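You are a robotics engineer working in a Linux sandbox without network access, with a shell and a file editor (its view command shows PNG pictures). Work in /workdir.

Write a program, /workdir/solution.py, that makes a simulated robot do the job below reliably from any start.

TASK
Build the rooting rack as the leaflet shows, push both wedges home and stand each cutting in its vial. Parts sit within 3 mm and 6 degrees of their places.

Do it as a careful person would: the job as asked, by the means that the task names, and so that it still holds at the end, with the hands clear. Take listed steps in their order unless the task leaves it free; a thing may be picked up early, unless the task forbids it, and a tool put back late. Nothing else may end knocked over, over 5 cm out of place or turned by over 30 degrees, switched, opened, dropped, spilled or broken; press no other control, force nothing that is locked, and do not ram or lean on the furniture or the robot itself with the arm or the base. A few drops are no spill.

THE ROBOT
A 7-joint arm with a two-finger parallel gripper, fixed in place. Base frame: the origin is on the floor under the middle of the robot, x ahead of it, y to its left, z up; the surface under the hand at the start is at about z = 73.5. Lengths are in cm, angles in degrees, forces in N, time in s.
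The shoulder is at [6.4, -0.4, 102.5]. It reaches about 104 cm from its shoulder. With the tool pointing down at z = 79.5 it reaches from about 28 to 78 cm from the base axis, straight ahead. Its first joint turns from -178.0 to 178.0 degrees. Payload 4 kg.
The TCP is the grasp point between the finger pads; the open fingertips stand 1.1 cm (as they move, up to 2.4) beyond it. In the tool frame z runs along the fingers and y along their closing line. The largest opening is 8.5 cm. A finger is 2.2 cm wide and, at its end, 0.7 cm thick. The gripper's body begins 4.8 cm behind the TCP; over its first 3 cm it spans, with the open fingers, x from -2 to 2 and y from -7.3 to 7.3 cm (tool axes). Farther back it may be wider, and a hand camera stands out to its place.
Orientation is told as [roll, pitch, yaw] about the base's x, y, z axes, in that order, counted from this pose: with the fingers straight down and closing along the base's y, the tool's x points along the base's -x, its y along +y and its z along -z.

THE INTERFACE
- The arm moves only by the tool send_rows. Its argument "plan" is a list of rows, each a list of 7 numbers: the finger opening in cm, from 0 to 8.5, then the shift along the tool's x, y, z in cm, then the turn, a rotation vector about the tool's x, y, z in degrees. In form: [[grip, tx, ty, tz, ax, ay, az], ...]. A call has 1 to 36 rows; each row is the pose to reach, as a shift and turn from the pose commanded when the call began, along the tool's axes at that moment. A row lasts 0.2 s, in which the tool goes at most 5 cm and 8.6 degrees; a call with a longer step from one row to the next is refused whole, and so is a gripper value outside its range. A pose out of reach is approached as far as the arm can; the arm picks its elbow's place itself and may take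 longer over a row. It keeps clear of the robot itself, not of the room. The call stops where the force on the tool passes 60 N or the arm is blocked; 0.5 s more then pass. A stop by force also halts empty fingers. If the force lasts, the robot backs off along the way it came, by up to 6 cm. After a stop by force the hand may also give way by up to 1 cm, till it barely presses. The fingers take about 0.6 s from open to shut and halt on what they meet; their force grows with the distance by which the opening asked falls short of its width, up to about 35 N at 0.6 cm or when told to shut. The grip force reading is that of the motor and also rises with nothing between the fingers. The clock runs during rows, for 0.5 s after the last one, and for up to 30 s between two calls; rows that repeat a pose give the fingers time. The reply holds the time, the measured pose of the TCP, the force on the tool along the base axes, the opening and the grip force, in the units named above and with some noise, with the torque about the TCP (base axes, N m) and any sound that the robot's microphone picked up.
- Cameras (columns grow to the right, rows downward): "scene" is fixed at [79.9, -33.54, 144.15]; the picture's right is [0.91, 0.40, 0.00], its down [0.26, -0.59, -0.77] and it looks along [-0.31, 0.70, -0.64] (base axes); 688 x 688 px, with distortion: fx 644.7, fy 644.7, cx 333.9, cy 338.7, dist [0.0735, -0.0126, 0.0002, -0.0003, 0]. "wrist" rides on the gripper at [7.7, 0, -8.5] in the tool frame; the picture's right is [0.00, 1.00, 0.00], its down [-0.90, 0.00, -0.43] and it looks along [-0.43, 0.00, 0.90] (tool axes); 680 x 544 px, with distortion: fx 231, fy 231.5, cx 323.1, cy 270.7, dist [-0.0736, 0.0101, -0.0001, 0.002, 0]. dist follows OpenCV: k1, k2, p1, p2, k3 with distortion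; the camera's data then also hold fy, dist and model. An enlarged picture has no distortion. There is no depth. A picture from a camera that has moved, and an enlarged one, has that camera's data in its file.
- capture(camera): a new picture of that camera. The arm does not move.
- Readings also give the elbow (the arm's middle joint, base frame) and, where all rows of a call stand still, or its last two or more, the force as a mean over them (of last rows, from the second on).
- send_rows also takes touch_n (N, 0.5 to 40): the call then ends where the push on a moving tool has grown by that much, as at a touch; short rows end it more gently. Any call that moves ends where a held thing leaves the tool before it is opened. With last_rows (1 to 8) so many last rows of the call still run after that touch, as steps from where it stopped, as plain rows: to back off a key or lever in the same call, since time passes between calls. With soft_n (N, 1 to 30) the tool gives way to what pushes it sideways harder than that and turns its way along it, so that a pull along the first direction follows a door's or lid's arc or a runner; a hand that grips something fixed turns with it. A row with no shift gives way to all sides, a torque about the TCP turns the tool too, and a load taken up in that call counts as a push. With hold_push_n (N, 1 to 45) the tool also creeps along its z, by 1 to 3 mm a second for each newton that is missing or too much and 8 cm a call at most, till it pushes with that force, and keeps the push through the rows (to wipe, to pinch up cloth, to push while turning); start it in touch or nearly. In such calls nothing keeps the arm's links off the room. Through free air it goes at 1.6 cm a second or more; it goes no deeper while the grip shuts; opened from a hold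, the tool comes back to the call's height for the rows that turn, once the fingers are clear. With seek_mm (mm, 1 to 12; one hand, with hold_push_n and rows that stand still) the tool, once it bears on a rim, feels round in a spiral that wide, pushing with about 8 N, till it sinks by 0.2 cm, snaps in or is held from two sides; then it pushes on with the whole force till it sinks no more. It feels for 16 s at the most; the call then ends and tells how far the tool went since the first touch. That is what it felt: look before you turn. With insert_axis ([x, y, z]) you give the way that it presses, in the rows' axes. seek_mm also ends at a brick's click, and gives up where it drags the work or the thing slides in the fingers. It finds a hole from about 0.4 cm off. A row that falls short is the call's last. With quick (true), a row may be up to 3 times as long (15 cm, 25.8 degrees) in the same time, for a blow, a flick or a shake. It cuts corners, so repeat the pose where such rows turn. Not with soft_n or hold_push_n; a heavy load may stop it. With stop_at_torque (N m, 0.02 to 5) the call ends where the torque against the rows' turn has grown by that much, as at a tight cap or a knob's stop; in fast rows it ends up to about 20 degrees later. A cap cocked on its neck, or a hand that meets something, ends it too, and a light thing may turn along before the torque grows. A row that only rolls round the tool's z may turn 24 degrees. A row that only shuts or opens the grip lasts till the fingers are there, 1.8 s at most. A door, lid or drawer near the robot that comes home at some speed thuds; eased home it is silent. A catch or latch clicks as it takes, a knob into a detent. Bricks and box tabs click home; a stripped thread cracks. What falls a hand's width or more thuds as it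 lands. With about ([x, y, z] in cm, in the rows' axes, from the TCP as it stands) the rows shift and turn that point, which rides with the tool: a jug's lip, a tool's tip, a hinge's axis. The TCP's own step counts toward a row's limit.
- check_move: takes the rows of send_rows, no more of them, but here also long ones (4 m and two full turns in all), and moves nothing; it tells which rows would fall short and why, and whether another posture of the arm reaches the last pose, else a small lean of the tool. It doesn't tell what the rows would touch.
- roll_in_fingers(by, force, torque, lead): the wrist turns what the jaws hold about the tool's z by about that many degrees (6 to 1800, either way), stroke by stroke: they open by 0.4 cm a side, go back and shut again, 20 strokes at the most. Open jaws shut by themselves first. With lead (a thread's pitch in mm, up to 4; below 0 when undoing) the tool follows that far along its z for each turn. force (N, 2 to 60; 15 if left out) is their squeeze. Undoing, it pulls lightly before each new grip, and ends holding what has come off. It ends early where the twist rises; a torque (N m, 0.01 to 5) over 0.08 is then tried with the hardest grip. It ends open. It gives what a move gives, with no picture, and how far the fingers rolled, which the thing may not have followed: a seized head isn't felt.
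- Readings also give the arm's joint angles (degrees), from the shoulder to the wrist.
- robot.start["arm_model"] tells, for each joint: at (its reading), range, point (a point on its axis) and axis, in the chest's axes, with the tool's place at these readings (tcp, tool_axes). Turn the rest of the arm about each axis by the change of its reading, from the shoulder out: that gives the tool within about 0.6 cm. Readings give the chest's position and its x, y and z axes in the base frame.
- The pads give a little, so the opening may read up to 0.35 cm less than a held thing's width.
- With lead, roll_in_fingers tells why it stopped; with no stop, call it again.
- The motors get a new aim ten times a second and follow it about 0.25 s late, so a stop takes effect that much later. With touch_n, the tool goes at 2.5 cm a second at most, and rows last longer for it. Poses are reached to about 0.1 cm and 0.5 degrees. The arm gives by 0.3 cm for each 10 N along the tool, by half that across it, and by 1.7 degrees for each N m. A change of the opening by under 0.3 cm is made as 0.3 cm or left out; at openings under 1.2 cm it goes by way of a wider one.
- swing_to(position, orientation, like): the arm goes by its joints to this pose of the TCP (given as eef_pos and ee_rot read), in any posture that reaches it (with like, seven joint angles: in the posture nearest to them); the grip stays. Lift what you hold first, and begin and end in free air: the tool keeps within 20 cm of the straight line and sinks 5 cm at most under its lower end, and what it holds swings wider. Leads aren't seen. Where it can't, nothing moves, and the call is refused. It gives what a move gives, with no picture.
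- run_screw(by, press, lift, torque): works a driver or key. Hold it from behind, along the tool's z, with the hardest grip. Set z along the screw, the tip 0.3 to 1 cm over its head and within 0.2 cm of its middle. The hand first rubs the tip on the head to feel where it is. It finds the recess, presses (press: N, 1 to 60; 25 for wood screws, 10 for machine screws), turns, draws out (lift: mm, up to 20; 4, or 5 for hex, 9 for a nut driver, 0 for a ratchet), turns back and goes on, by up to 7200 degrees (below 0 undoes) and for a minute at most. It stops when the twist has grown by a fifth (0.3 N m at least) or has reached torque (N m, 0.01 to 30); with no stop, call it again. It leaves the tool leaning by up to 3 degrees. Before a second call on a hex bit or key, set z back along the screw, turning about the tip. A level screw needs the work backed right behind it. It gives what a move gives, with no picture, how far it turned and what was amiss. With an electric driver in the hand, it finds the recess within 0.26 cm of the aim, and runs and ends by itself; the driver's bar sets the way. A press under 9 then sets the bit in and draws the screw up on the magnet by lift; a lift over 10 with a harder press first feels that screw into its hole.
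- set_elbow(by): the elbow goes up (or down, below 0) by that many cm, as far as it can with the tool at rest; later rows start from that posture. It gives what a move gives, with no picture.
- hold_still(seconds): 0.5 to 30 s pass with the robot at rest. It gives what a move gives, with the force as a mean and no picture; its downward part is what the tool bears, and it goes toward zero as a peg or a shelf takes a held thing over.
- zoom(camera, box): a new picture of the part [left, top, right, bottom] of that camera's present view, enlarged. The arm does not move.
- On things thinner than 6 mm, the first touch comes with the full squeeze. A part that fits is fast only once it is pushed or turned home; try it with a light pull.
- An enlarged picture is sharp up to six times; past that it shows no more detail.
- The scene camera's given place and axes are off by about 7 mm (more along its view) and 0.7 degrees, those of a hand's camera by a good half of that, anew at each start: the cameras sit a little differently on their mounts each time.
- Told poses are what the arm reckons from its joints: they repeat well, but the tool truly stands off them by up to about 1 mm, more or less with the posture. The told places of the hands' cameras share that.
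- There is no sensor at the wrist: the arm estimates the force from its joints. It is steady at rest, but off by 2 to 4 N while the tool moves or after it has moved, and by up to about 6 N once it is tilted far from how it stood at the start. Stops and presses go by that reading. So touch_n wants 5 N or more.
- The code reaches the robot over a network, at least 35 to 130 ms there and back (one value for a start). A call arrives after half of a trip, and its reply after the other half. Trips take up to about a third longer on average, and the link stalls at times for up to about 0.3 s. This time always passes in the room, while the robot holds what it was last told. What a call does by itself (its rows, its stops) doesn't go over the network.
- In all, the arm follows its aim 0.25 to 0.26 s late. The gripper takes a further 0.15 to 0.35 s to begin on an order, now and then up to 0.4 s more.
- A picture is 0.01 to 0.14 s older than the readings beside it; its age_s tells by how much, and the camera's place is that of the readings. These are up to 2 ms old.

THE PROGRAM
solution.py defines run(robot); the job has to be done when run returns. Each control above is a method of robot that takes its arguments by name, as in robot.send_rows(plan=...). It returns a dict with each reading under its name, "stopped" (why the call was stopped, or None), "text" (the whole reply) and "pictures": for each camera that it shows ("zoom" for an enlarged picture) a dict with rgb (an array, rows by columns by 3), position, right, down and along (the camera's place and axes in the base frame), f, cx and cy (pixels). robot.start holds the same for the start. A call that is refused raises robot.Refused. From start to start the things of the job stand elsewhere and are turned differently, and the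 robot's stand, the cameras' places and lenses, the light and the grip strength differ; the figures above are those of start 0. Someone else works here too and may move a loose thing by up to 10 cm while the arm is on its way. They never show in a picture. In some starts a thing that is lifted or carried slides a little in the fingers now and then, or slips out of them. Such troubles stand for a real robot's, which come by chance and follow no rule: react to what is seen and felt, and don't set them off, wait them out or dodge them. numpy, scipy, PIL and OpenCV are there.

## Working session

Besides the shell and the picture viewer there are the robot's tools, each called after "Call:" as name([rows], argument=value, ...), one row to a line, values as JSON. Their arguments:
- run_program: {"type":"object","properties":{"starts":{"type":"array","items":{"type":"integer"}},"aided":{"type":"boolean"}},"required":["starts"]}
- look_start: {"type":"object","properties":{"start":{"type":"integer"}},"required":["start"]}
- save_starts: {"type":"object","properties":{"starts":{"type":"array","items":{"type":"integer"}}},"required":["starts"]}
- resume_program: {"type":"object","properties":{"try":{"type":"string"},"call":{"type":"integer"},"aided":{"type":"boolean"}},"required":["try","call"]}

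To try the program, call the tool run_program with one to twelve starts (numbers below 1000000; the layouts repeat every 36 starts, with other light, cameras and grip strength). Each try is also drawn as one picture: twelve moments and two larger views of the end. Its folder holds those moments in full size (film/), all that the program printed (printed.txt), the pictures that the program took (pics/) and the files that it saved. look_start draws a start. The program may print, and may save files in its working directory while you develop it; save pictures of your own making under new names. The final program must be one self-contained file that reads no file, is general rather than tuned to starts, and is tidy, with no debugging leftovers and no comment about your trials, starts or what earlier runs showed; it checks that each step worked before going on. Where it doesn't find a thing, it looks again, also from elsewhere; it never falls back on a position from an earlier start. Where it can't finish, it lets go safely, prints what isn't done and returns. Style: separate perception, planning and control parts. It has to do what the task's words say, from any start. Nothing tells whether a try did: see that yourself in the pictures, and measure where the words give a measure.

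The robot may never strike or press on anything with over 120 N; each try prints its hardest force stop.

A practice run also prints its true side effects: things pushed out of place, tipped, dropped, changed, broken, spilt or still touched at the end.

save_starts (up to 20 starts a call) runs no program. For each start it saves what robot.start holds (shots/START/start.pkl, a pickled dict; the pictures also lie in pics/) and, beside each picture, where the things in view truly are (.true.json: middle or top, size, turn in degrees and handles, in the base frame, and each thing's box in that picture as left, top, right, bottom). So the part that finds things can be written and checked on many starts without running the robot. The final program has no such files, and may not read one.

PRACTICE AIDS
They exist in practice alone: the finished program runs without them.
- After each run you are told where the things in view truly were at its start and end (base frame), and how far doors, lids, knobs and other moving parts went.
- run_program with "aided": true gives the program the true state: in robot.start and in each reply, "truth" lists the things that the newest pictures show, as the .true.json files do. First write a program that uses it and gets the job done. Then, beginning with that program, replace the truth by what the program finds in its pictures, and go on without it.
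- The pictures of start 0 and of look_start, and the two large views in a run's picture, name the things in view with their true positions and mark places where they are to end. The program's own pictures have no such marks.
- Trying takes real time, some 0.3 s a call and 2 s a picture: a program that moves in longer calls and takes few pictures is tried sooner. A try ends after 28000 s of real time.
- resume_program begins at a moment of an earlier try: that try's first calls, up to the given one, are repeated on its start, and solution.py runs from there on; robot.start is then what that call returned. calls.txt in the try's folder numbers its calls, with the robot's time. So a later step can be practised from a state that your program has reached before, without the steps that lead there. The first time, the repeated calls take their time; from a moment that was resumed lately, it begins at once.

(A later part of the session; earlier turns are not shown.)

Call:
run_program(starts=[2,9,18,20,42,0])

```text
start 2: the program ran to its end; ended at 1207 s after 776 calls; force stops 0; side effects: rack cutting0 broken; picture: runs/029_start2/film.png
truly, at the start (base frame, cm): side cheek middle [34.4, 57.0, 79.6], turned -45.0 degrees; locking wedge middle [18.3, 59.3, 75.4], turned -137.0 degrees; side cheek middle [66.2, 25.2, 79.6], turned -45.0 degrees; locking wedge middle [63.2, 37.2, 75.4], turned 144.0 degrees; top rail middle [36.9, 27.7, 76.1], turned -45.0 degrees; rooting vial middle [28.2, 46.5, 79.9], turned 73.0 degrees; tradescantia cutting middle [74.9, 28.0, 75.0], turned -61.0 degrees; rooting vial middle [24.9, 60.8, 79.9], turned -147.0 degrees; pothos cutting middle [71.8, 3.6, 75.8], turned 10.0 degrees; rooting vial middle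 [23.1, 51.2, 79.9], turned 95.0 degrees; coleus cutting middle [66.0, 0.9, 75.8], turned -9.0 degrees; rooting vial middle [12.2, 56.9, 79.9], turned 148.0 degrees; philodendron cutting middle [58.0, -0.1, 75.6], turned -55.0 degrees; slate sign middle [27.3, 65.5, 76.8], turned -45.0 degrees
truly, at the end (base frame, cm): side cheek middle [39.5, 49.8, 80.2], turned -45.0 degrees; locking wedge middle [39.2, 50.1, 84.4], turned -45.0 degrees; side cheek middle [59.0, 30.3, 80.2], turned -45.0 degrees; locking wedge middle [59.1, 30.1, 84.4], turned 135.0 degrees; top rail middle [49.2, 40.1, 82.9], turned -45.0 degrees; rooting vial middle [42.5, 46.9, 80.7], turned 74.0 degrees; tradescantia cutting middle [80.1, 38.8, 74.7], turned -38.0 degrees; rooting vial middle [51.5, 37.8, 80.7], turned -147.0 degrees; pothos cutting middle [71.8, 3.6, 75.8], turned 10.0 degrees; rooting vial middle [47.0, 42.3, 80.7], turned 96.0 degrees; coleus cutting middle [66.0, 0.9, 75.8], turned -9.0 degrees; rooting vial middle [56.1, 33.3, 80.7], turned 148.0 degrees; philodendron cutting middle [58.0, -0.1, 75.6], turned -55.0 degrees; slate sign middle [46.8, 37.6, 77.2], turned -45.0 degrees; work board middle [44.1, 34.9, 76.6], turned -45.0 degrees; rooting rack base middle [49.3, 40.1, 75.4], turned -45.0 degrees
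left cheek: something close by is not where it was
vial 1: something close by is not where it was
vial 2: the vial has slid in the fingers
purple cutting: the arm was stopped in row 1: the held thing left the tool; the commanded pose is now the measured one
purple cutting: the purple cutting lies otherwise than it seemed
purple cutting: the purple cutting is not where it was
purple cutting: no purple cutting is to be had
purple cutting: no purple cutting is to be had
purple cutting: no purple cutting is to be had
purple cutting: no purple cutting is to be had
purple cutting: no purple cutting is to be had
purple cutting: no purple cutting is to be had
purple cutting: no purple cutting is to be had
purple cutting: no purple cutting is to be had
purple cutting: no purple cutting is to be had
purple cutting: no purple cutting is to be had
purple cutting: no purple cutting is to be had
purple cutting: no purple cutting is to be had
Giving up: the purple cutting could not be fitted.
Not done: purple cutting, green cutting, red cutting, yellow cutting
calls 776 real 1326 t 1207.0

start 9: the program ran to its end; ended at 1360 s after 803 calls; force stops 0; side effects: rack cutting2 broken; picture: runs/029_start9/film.png
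truly, at the start (base frame, cm): side cheek middle [59.7, 21.0, 79.6], turned -90.0 degrees; locking wedge middle [47.2, 5.1, 75.4], turned 37.0 degrees; side cheek middle [59.7, -24.0, 79.6], turned -90.0 degrees; locking wedge middle [39.9, -36.4, 75.4], turned -162.0 degrees; top rail middle [40.7, -1.5, 76.1], turned -90.0 degrees; rooting vial middle [42.3, 37.9, 79.9], turned 75.0 degrees; tradescantia cutting middle [54.9, -38.2, 75.8], turned 158.0 degrees; rooting vial middle [74.4, 26.2, 74.9], turned -88.0 degrees; pothos cutting middle [48.2, -3.7, 75.8], turned 3.0 degrees; rooting vial middle [47.8, 24.4, 79.9], turned 89.0 degrees; coleus cutting middle [51.7, -29.2, 75.8], turned 123.0 degrees; rooting vial middle [66.5, 10.3, 79.9], turned 4.0 degrees; philodendron cutting middle [45.5, -41.4, 75.8], turned -96.0 degrees; slate sign middle [60.7, 32.0, 76.8], turned -90.0 degrees; work board middle [50.9, -1.5, 76.6], turned -90.0 degrees; rooting rack base middle [58.1, -1.5, 75.4], turned -90.0 degrees
truly, at the end (base frame, cm): side cheek middle [58.2, 12.3, 80.2], turned -90.0 degrees; locking wedge middle [58.2, 12.6, 84.4], turned -90.0 degrees; side cheek middle [58.2, -15.3, 80.2], turned -90.0 degrees; locking wedge middle [58.2, -15.5, 84.4], turned 90.0 degrees; top rail middle [58.2, -1.5, 82.9], turned -90.0 degrees; rooting vial middle [58.2, -4.7, 80.7], turned -15.0 degrees; tradescantia cutting middle [58.2, 8.1, 87.8], turned 39.0 degrees; rooting vial middle [58.2, -11.1, 80.7], turned -60.0 degrees; pothos cutting middle [58.2, 1.6, 87.7], turned 137.0 degrees; rooting vial middle [58.2, 1.7, 80.7], turned 105.0 degrees; coleus cutting middle [60.7, -36.4, 75.8], turned -151.0 degrees; rooting vial middle [58.2, 8.1, 80.7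], turned 18.0 degrees; philodendron cutting middle [45.5, -41.4, 75.8], turned -96.0 degrees; slate sign middle [54.7, -1.5, 77.2], turned -90.0 degrees; leaflet middle [80.6, -6.7, 86.8], turned -88.0 degrees; rooting rack base middle [58.2, -1.5, 75.4], turned -90.0 degrees
right wedge: the wedge has slid in the fingers
vial 2: the vial has slid in the fingers
vial 3: the vial has slid in the fingers
vial 4: the vial lies otherwise than it seemed
vial 4: the vial lies otherwise than it seemed
vial 4: the vial lies otherwise than it seemed
vial 4: the vial lies otherwise than it seemed
vial 4: the vial lies otherwise than it seemed
vial 4: the vial lies otherwise than it seemed
vial 4: the vial lies otherwise than it seemed
vial 4: the vial lies otherwise than it seemed
vial 4: the vial has slid in the fingers
red cutting: no room for the fingers at the red cutting
red cutting: no room for the fingers at the red cutting
red cutting: no room for the fingers at the red cutting
red cutting: no room for the fingers at the red cutting
red cutting: the hand was held up
red cutting: no room for the fingers at the red cutting
red cutting: the hand was held up
red cutting: the hand was held up
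red cutting: the hand was held up
red cutting: the hand was held up
red cutting: the hand was held up
red cutting: the hand was held up
red cutting: the hand was held up
Giving up: the red cutting could not be fitted.
Not done: red cutting, yellow cutting
calls 802 real 1798 t 1359.8

start 18: the program ran to its end; ended at 1111 s after 799 calls; force stops 0; side effects: rack cutting2 broken; picture: runs/029_start18/film.png
truly, at the start (base frame, cm): side cheek middle [34.4, 50.0, 79.6], turned -45.0 degrees; locking wedge middle [39.2, 28.1, 75.4], turned -168.0 degrees; side cheek middle [66.2, 18.1, 79.6], turned -45.0 degrees; locking wedge middle [72.4, 0.7, 75.4], turned -4.0 degrees; top rail middle [36.9, 20.6, 76.1], turned -45.0 degrees; rooting vial middle [6.4, 44.0, 79.9], turned -117.0 degrees; tradescantia cutting middle [54.4, -3.2, 75.6], turned -48.0 degrees; rooting vial middle [44.5, 25.5, 79.9], turned 49.0 degrees; pothos cutting middle [49.9, 2.8, 75.8], turned 47.0 degrees; rooting vial middle [17.9, 35.6, 79.9], turned -155.0 degrees; coleus cutting middle [64.6, 9.4, 75.8], turned 179.0 degrees; rooting vial middle [21.8, 58.5, 79.9], turned 70.0 degrees; philodendron cutting middle [71.5, 11.4, 75.8], turned -140.0 degrees; slate sign middle [27.3, 58.4, 76.8], turned -45.0 degrees; work board middle [44.1, 27.9, 76.6], turned -45.0 degrees; rooting rack base middle [49.3, 33.0, 75.4], turned -45.0 degrees
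truly, at the end (base frame, cm): side cheek middle [39.5, 42.7, 80.2], turned -45.0 degrees; locking wedge middle [39.3, 42.9, 84.4], turned -45.0 degrees; side cheek middle [59.0, 23.3, 80.2], turned -45.0 degrees; locking wedge middle [59.2, 23.1, 84.4], turned 135.0 degrees; top rail middle [49.2, 33.0, 82.9], turned -45.0 degrees; rooting vial middle [56.0, 26.3, 80.7], turned 123.0 degrees; tradescantia cutting middle [42.4, 39.7, 87.8], turned 51.0 degrees; rooting vial middle [51.5, 30.8, 80.7], turned 49.0 degrees; pothos cutting middle [47.0, 35.2, 87.7], turned -179.0 degrees; rooting vial middle [42.5, 39.7, 80.7], turned 159.0 degrees; coleus cutting middle [51.7, 30.8, 87.7], turned -160.0 degrees; rooting vial middle [47.0, 35.2, 80.7], turned 10.0 degrees; philodendron cutting middle [56.0, 26.3, 87.8], turned -156.0 degrees; slate sign middle [46.8, 30.6, 77.2], turned -45.0 degrees; rooting rack base middle [49.3, 33.0, 75.4], turned -45.0 degrees; work board middle [44.1, 27.9, 76.6], turned -45.0 degrees
left wedge: the wedge lies otherwise than it seemed
left wedge: the wedge is not where it was
vial 1: the vial is not where it was
vial 2: the vial is not where it was
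purple cutting: no room for the fingers at the purple cutting
Not done: nothing
calls 799 real 1336 t 1111.4

start 20: the program ran to its end; ended at 819 s after 635 calls; force stops 0; side effects: rack cutting0 broken; rack cutting1 broken; picture: runs/029_start20/film.png
truly, at the start (base frame, cm): side cheek middle [41.5, 57.0, 79.6], turned -45.0 degrees; locking wedge middle [20.9, 45.2, 75.4], turned -45.0 degrees; side cheek middle [73.3, 25.2, 79.6], turned -45.0 degrees; locking wedge middle [74.0, 0.8, 75.4], turned -14.0 degrees; top rail middle [43.9, 27.7, 76.1], turned -45.0 degrees; rooting vial middle [17.2, 50.3, 79.9], turned -103.0 degrees; tradescantia cutting middle [76.4, 14.3, 75.8], turned 34.0 degrees; rooting vial middle [31.2, 49.4, 79.9], turned -39.0 degrees; pothos cutting middle [65.2, 3.0, 75.8], turned 38.0 degrees; rooting vial middle [20.3, 55.4, 79.9], turned -118.0 degrees; coleus cutting middle [57.7, 24.1, 75.8], turned -128.0 degrees; rooting vial middle [24.6, 67.5, 79.9], turned 143.0 degrees; philodendron cutting middle [80.4, 24.3, 75.8], turned -170.0 degrees; slate sign middle [34.4, 65.5, 76.8], turned -45.0 degrees; work board middle [51.2, 34.9, 76.6], turned -45.0 degrees; rooting rack base middle [56.3, 40.1, 75.4], turned -45.0 degrees
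truly, at the end (base frame, cm): side cheek middle [46.6, 49.8, 80.2], turned -45.0 degrees; locking wedge middle [46.5, 50.0, 84.4], turned -45.0 degrees; side cheek middle [66.1, 30.3, 80.2], turned -45.0 degrees; locking wedge middle [66.3, 30.2, 84.4], turned 135.0 degrees; top rail middle [56.4, 40.1, 82.9], turned -45.0 degrees; rooting vial middle [58.7, 37.8, 80.7], turned -178.0 degrees; tradescantia cutting middle [49.6, 46.9, 87.8], turned 174.0 degrees; rooting vial middle [49.6, 46.9, 80.7], turned -39.0 degrees; pothos cutting middle [54.1, 42.4, 87.7], turned 149.0 degrees; rooting vial middle [54.1, 42.4, 80.7], turned -179.0 degrees; coleus cutting middle [58.7, 37.8, 87.7], turned 153.0 degrees; rooting vial middle [63.2, 33.3, 80.7], turned 68.0 degrees; philodendron cutting middle [63.2, 33.3, 87.8], turned -177.0 degrees; slate sign middle [53.8, 37.6, 77.2], turned -45.0 degrees; rooting rack base middle [56.3, 40.1, 75.4], turned -45.0 degrees; work board middle [51.2, 34.9, 76.6], turned -45.0 degrees
yellow cutting: no room for the fingers at the yellow cutting
yellow cutting: no room for the fingers at the yellow cutting
Not done: nothing
calls 632 real 1089 t 819.3

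start 42: the program ran to its end; ended at 1654 s after 942 calls; force stops 0; side effects: rack cutting0 broken; rack cutting2 broken; rack cutting3 broken; picture: runs/029_start42/film.png
truly, at the start (base frame, cm): side cheek middle [27.3, 50.0, 79.6], turned -45.0 degrees; locking wedge middle [24.6, 66.0, 74.1], turned -44.0 degrees; side cheek middle [59.1, 18.1, 79.6], turned -45.0 degrees; locking wedge middle [49.4, 11.2, 75.4], turned -102.0 degrees; top rail middle [29.8, 20.6, 76.1], turned -45.0 degrees; rooting vial middle [38.1, 25.5, 79.9], turned 130.0 degrees; tradescantia cutting middle [62.0, 2.4, 75.8], turned 135.0 degrees; rooting vial middle [27.3, 33.0, 79.9], turned -179.0 degrees; pothos cutting middle [59.5, -9.7, 75.7], turned 42.0 degrees; rooting vial middle [48.2, 38.1, 79.9], turned 32.0 degrees; coleus cutting middle [44.0, 2.7, 75.8], turned -100.0 degrees; rooting vial middle [41.1, 45.3, 79.9], turned 158.0 degrees; philodendron cutting middle [57.9, 8.4, 75.8], turned -63.0 degrees; slate sign middle [20.3, 58.4, 76.8], turned -45.0 degrees; work board middle [37.1, 27.9, 76.6], turned -45.0 degrees; rooting rack base middle [42.2, 33.0, 75.4], turned -45.0 degrees
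truly, at the end (base frame, cm): side cheek middle [32.5, 42.8, 80.2], turned -45.0 degrees; locking wedge middle [32.3, 42.9, 84.4], turned -45.0 degrees; side cheek middle [52.0, 23.3, 80.2], turned -45.0 degrees; locking wedge middle [52.1, 23.1, 84.4], turned 135.0 degrees; top rail middle [42.2, 33.0, 82.9], turned -45.0 degrees; rooting vial middle [44.5, 30.7, 80.7], turned 145.0 degrees; tradescantia cutting middle [35.5, 39.8, 87.8], turned 51.0 degrees; rooting vial middle [49.0, 26.2, 80.7], turned -179.0 degrees; pothos cutting middle [40.0, 35.3, 87.7], turned -164.0 degrees; rooting vial middle [39.9, 35.3, 80.7], turned 47.0 degrees; coleus cutting middle [44.6, 30.7, 87.7], turned 169.0 degrees; rooting vial middle [35.5, 39.8, 80.7], turned 143.0 degrees; philodendron cutting middle [10.3, 55.1, 75.8], turned -73.0 degrees; slate sign middle [39.8, 30.5, 77.2], turned -45.0 degrees; rooting rack base middle [42.2, 33.0, 75.4], turned -45.0 degrees; work board middle [37.1, 27.9, 76.6], turned -45.0 degrees
red cutting: no room for the fingers at the red cutting
red cutting: no room for the fingers at the red cutting
red cutting: no room for the fingers at the red cutting
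red cutting: no room for the fingers at the red cutting
red cutting: no room for the fingers at the red cutting
red cutting: the hand was held up
red cutting: no room for the fingers at the red cutting
red cutting: the hand was held up
red cutting: no room for the fingers at the red cutting
red cutting: no room for the fingers at the red cutting
red cutting: no room for the fingers at the red cutting
yellow cutting: the yellow cutting has slid in the fingers
yellow cutting: no room for the fingers at the yellow cutting
yellow cutting: no room for the fingers at the yellow cutting
yellow cutting: no room for the fingers at the yellow cutting
yellow cutting: the hand was held up
yellow cutting: no room for the fingers at the yellow cutting
yellow cutting: the hand was held up
yellow cutting: the yellow cutting lies otherwise than it seemed
yellow cutting: the hand was held up
yellow cutting: the hand was held up
yellow cutting: no room for the fingers at the yellow cutting
yellow cutting: the hand was held up
yellow cutting: the yellow cutting lies otherwise than it seemed
yellow cutting: the yellow cutting lies otherwise than it seemed
yellow cutting: the hand was held up
Giving up: the yellow cutting could not be fitted.
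Not done: yellow cutting
calls 925 real 1868 t 1654.1

start 0: the program ran to its end; ended at 1004 s after 589 calls; force stops 0; side effects: rack cheek0 on the floor; rack wedge0 on the floor; rack cheek1 on the floor; rack wedge1 on the floor; rack rail on the floor; picture: runs/029_start0/film.png
truly, at the start (base frame, cm): side cheek middle [37.9, 60.6, 79.6], turned -45.0 degrees; locking wedge middle [26.0, 53.2, 75.4], turned -36.0 degrees; side cheek middle [69.8, 28.7, 79.6], turned -45.0 degrees; locking wedge middle [34.3, 49.9, 75.4], turned -43.0 degrees; top rail middle [40.4, 31.2, 76.1], turned -45.0 degrees; rooting vial middle [28.7, 66.8, 79.9], turned -136.0 degrees; tradescantia cutting middle [75.2, 24.7, 75.8], turned -2.0 degrees; rooting vial middle [36.1, 83.1, 74.9], turned 136.0 degrees; pothos cutting middle [45.0, 38.3, 75.8], turned 13.0 degrees; rooting vial middle [21.6, 69.7, 79.9], turned -154.0 degrees; coleus cutting middle [64.0, 1.5, 75.8], turned 114.0 degrees; rooting vial middle [18.3, 51.0, 79.9], turned -27.0 degrees; philodendron cutting middle [73.7, 8.9, 75.8], turned -62.0 degrees; slate sign middle [30.9, 69.0, 76.8], turned -45.0 degrees; work board middle [47.7, 38.5, 76.6], turned -45.0 degrees; rooting rack base middle [52.8, 43.6, 75.4], turned -45.0 degrees
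truly, at the end (base frame, cm): side cheek middle [29.8, 32.2, 4.9], turned -172.0 degrees; locking wedge middle [-61.1, 0.5, 0.6], turned 51.0 degrees; side cheek middle [2.5, 28.4, 4.9], turned -172.0 degrees; top rail middle [16.2, 30.3, 0.5], turned -172.0 degrees; rooting vial middle [11.8, 59.2, 79.9], turned -106.0 degrees; tradescantia cutting middle [75.2, 24.7, 75.8], turned -2.0 degrees; rooting vial middle [36.1, 83.1, 74.9], turned 136.0 degrees; pothos cutting middle [41.2, 34.4, 75.8], turned 22.0 degrees; rooting vial middle [21.6, 69.6, 79.9], turned -154.0 degrees; coleus cutting middle [64.0, 1.5, 75.8], turned 114.0 degrees; rooting vial middle [18.3, 51.0, 79.9], turned -27.0 degrees; philodendron cutting middle [73.7, 8.9, 75.8], turned -62.0 degrees; slate sign middle [43.4, 36.9, 77.2], turned -58.0 degrees; rooting rack base middle [46.4, 38.7, 75.4], turned -58.0 degrees; work board middle [47.7, 38.5, 76.6], turned -45.0 degrees; leaflet middle [69.8, 58.6, 86.8], turned -42.0 degrees
right wedge: the wedge has slid in the fingers
right wedge: it slipped out of the fingers
right wedge: no wedge is to be had
right wedge: no wedge is to be had
right wedge: no wedge is to be had
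right wedge: no wedge is to be had
right wedge: no wedge is to be had
right wedge: no wedge is to be had
right wedge: no wedge is to be had
right wedge: the wedge is not where it was
right wedge: the wedge is not where it was
right wedge: the wedge is not where it was
right wedge: the wedge is not where it was
right wedge: the wedge lies otherwise than it seemed
right wedge: the wedge was not gripped
right wedge: the wedge was not gripped
Giving up: the right wedge could not be fitted.
Not done: right wedge, vial 1, vial 2, vial 3, vial 4, purple cutting, green cutting, red cutting, yellow cutting
calls 589 real 1076 t 1004.3
```

```bash
cd /workdir; for r in 029_start20 029_start18 029_start42 029_start2; do echo == $r; grep -E "PLAN.*cutting|heard|sound|left the|nudge" runs/$r/log.txt | sed 's/np.float64//g; s/array//g' | cut -c1-170 | awk '{k=$0; sub(/^#[0-9]+/,"",k); if(k!=p) print; p=k}' | head -24; done
```

```text
== 029_start20
#403 PLAN purple cutting ('purple cutting', ([30.91, -3.65,  1.49]), '>', ([-40.  , -13.49,   1.55]), False, (2.4), 2, 6, (6.8))
#426 PLAN purple cutting ('purple cutting', ([-40.  , -13.49,   1.55]), '>', ([-9.6,  0. , 11.8]), True, (2.9), 36, 60, (4.5))
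#462 PLAN green cutting ('green cutting', ([ 31.08, -19.72,   1.6 ]), '>', ([-40.  , -13.49,   1.55]), False, (2.4), 12, 12, (4.0))
#485 PLAN green cutting ('green cutting', ([-40.  , -13.49,   1.55]), '>', ([-3.2,  0. , 11.8]), True, (2.9), 36, 60, (4.5))
#522 PLAN red cutting ('red cutting', ([ 13.72, -10.18,   1.62]), '>', ([ 3.2,  0. , 11.8]), True, (2.9), 38, 60, (4.6))
#560 PLAN yellow cutting ('yellow cutting', ([29.55,  4.95,  1.65]), '>', ([-40.  , -13.49,   1.55]), False, (2.9), 14, 15, (1.6))
#583 PLAN yellow cutting ('yellow cutting', ([-40.  , -13.49,   1.55]), '>', ([ 9.6,  0. , 11.8]), True, (2.9), 36, 60, (4.5))
#589 PLAN yellow cutting ('yellow cutting', ([-39.88, -13.51,   1.36]), '>', ([ 9.6,  0. , 11.8]), True, (2.9), 28, 70, (6.2))
#594 PLAN yellow cutting ('yellow cutting', ([-39.86, -13.41,   1.25]), '>', ([ 9.6,  0. , 11.8]), True, (2.9), 18, 80, (9.1))
== 029_start18
#517 PLAN purple cutting ('green cutting', ([ 20.21, -20.88,   1.68]), '>', ([ 13.82, -15.26,   1.55]), False, (2.9), 15, 15, (2.5))
#538 PLAN purple cutting ('purple cutting', ([ 29.46, -20.5 ,   1.83]), '>', ([-9.6,  0. , 11.8]), True, (2.9), 43, 70, (7.4))
#544 PLAN purple cutting ('purple cutting', ([ 29.63, -20.58,   1.75]), '>', ([-38.18,  -5.26,   1.55]), False, (2.9), 4, 14, (0.5))
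#567 PLAN purple cutting ('purple cutting', ([-38.18,  -5.26,   1.55]), '>', ([-9.6,  0. , 11.8]), True, (2.9), 36, 60, (4.6))
#603 PLAN green cutting ('green cutting', ([ 13.82, -15.26,   1.55]), '>', ([-3.2,  0. , 11.8]), True, (2.9), 26, 70, (6.1))
#639 PLAN nudge red cutting [28.52 -6.86  1.56] [-0.62  2.21  0.  ]
#672 PLAN nudge red cutting [28.22 -5.68  1.43] [-1.78 -1.45  0.  ]
#702 PLAN red cutting ('red cutting', ([27.92, -5.96,  1.42]), '>', ([-13.82, -15.26,   1.55]), False, (2.4), 1, 6, (6.2))
#725 PLAN red cutting ('red cutting', ([-13.82, -15.26,   1.55]), '>', ([ 3.41, -0.02, 11.8 ]), True, (2.9), 36, 60, (4.7))
#761 PLAN yellow cutting ('yellow cutting', ([32.52,  0.29,  1.52]), '>', ([ 9.54,  0.06, 11.8 ]), True, (2.9), 36, 60, (4.6))
== 029_start42
#288 PLAN nudge wedge [ 20.54 -10.28   0.  ] [-2.08  3.18  0.  ]
#497 PLAN purple cutting ('purple cutting', ([35.67, -9.14,  1.51]), '>', ([40.  , -3.49,  1.55]), False, (2.4), 10, 12, (4.0))
#520 PLAN purple cutting ('purple cutting', ([40.  , -3.49,  1.55]), '>', ([-9.6,  0. , 11.8]), True, (2.9), 36, 60, (4.7))
#556 PLAN green cutting ('green cutting', ([ 41.09, -17.8 ,   1.75]), '>', ([-3.2,  0. , 11.8]), True, (2.9), 35, 70, (8.0))
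#596 PLAN red cutting ('red cutting', ([ 23.95, -19.33,   1.6 ]), '>', ([ 40.  , -13.49,   1.55]), False, (2.4), 14, 12, (4.6))
#618 PLAN red cutting ('red cutting', ([ 40.  , -13.49,   1.55]), '>', ([ 3.2,  0. , 11.8]), True, (2.9), 36, 60, (4.9))
#627 PLAN red cutting ('red cutting', ([ 39.87, -13.7 ,   1.19]), '>', ([ 3.2,  0. , 11.8]), True, (2.9), 17, 80, (10.0))
#633 PLAN red cutting ('red cutting', ([ 39.87, -13.8 ,   0.96]), '>', ([ 40.  , -13.49,   1.55]), False, (2.9), 1, 4, (0.6))
#655 PLAN red cutting ('red cutting', ([ 40.  , -13.49,   1.55]), '>', ([ 3.2,  0. , 11.8]), True, (2.9), 36, 60, (4.9))
#664 PLAN red cutting ('red cutting', ([ 40.  , -13.85,   1.2 ]), '>', ([ 3.2,  0. , 11.8]), True, (2.9), 26, 70, (7.1))
#669 PLAN red cutting ('red cutting', ([ 40.01, -13.88,   0.91]), '>', ([ 40.  , -13.49,   1.55]), False, (2.9), 2, 4, (0.8))
#675 PLAN red cutting ('red cutting', ([ 39.98, -13.4 ,   0.66]), '>', ([ 40.  , -13.49,   1.55]), False, (2.4), 8, 6, (3.1))
#684 PLAN red cutting ('red cutting', ([ 39.52, -13.81,   0.9 ]), '>', ([ 40.  , -13.49,   1.55]), False, (2.9), 1, 4, (1.0))
#689 PLAN red cutting ('red cutting', ([ 39.98, -13.36,   0.73]), '>', ([ 40.  , -13.49,   1.55]), False, (2.4), 13, 12, (3.2))
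#698 PLAN red cutting ('red cutting', ([ 40.54, -13.68,   0.99]), '>', ([ 40.  , -13.49,   1.55]), False, (2.9), 1, 4, (0.6))
#703 PLAN red cutting ('red cutting', ([ 39.96, -13.36,   0.8 ]), '>', ([-36.74,  -5.82,   1.55]), False, (2.4), 13, 12, (4.5))
#726 PLAN red cutting ('red cutting', ([-36.74,  -5.82,   1.55]), '>', ([ 3.2,  0. , 11.8]), True, (2.9), 36, 60, (4.6))
#738 PLAN red cutting ('red cutting', ([-36.55,  -6.11,   1.25]), '>', ([ 3.2,  0. , 11.8]), True, (2.9), 25, 70, (6.1))
#743 PLAN red cutting ('red cutting', ([-36.55,  -6.03,   1.15]), '>', ([ 3.2,  0. , 11.8]), True, (2.9), 16, 80, (10.4))
#780 PLAN yellow cutting ('yellow cutting', ([29.05, -4.82,  1.63]), '>', ([-36.74,  -5.82,   1.55]), False, (2.4), 8, 6, (5.0))
#810 PLAN yellow cutting ('yellow cutting', ([-36.74,  -5.82,   1.55]), '>', ([ 9.6,  0. , 11.8]), True, (2.9), 36, 60, (4.7))
#822 PLAN yellow cutting ('yellow cutting', ([-37.41,  -5.72,   1.27]), '>', ([ 9.6,  0. , 11.8]), True, (2.9), 25, 70, (6.1))
#827 PLAN yellow cutting ('yellow cutting', ([-37.39,  -5.76,   0.93]), '>', ([ 40.  , -13.49,   1.55]), False, (2.9), 2, 4, (1.3))
#833 PLAN yellow cutting ('yellow cutting', ([-37.46,  -5.94,   0.83]), '>', ([-36.74,  -5.82,   1.55]), False, (2.4), 11, 6, (3.1))
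== 029_start2
#479 PLAN nudge purple cutting [27.05 11.12  0.5 ] [-5.12  1.38  0.  ]
#510 PLAN purple cutting ('purple cutting', ([23.15, 12.7 ,  0.48]), '>', ([-9.6,  0. , 11.8]), True, (2.9), 27, 60, (4.3))
#519   send_ n1  t708 [23.15 10.47  2.4 ] F [ 0.1 -1.8  0.1] g 2.04 9.0 stopped in row 1: the held thing left the tool; the commanded pose is 
#519 PRINT purple cutting: the arm was stopped in row 1: the held thing left the tool; the commanded pose is now the measured one
#520   send_ n5  t710 [23.21 10.52 13.98] F [-0.7 -0.8 -1.3] g 1.92 0.0 stopped in row 5: the held thing left the tool; the commanded pose is 
#520 PLAN purple cutting ('purple cutting', ([23.18, 12.73,  0.59]), '>', ([-9.6,  0. , 11.8]), True, (2.9), 27, 60, (4.5))
#526 PLAN purple cutting ('purple cutting', ([21.72, 13.2 ,  0.57]), '>', ([-9.6,  0. , 11.8]), True, (2.9), 20, 60, (5.0))
#553 PLAN purple cutting None
```

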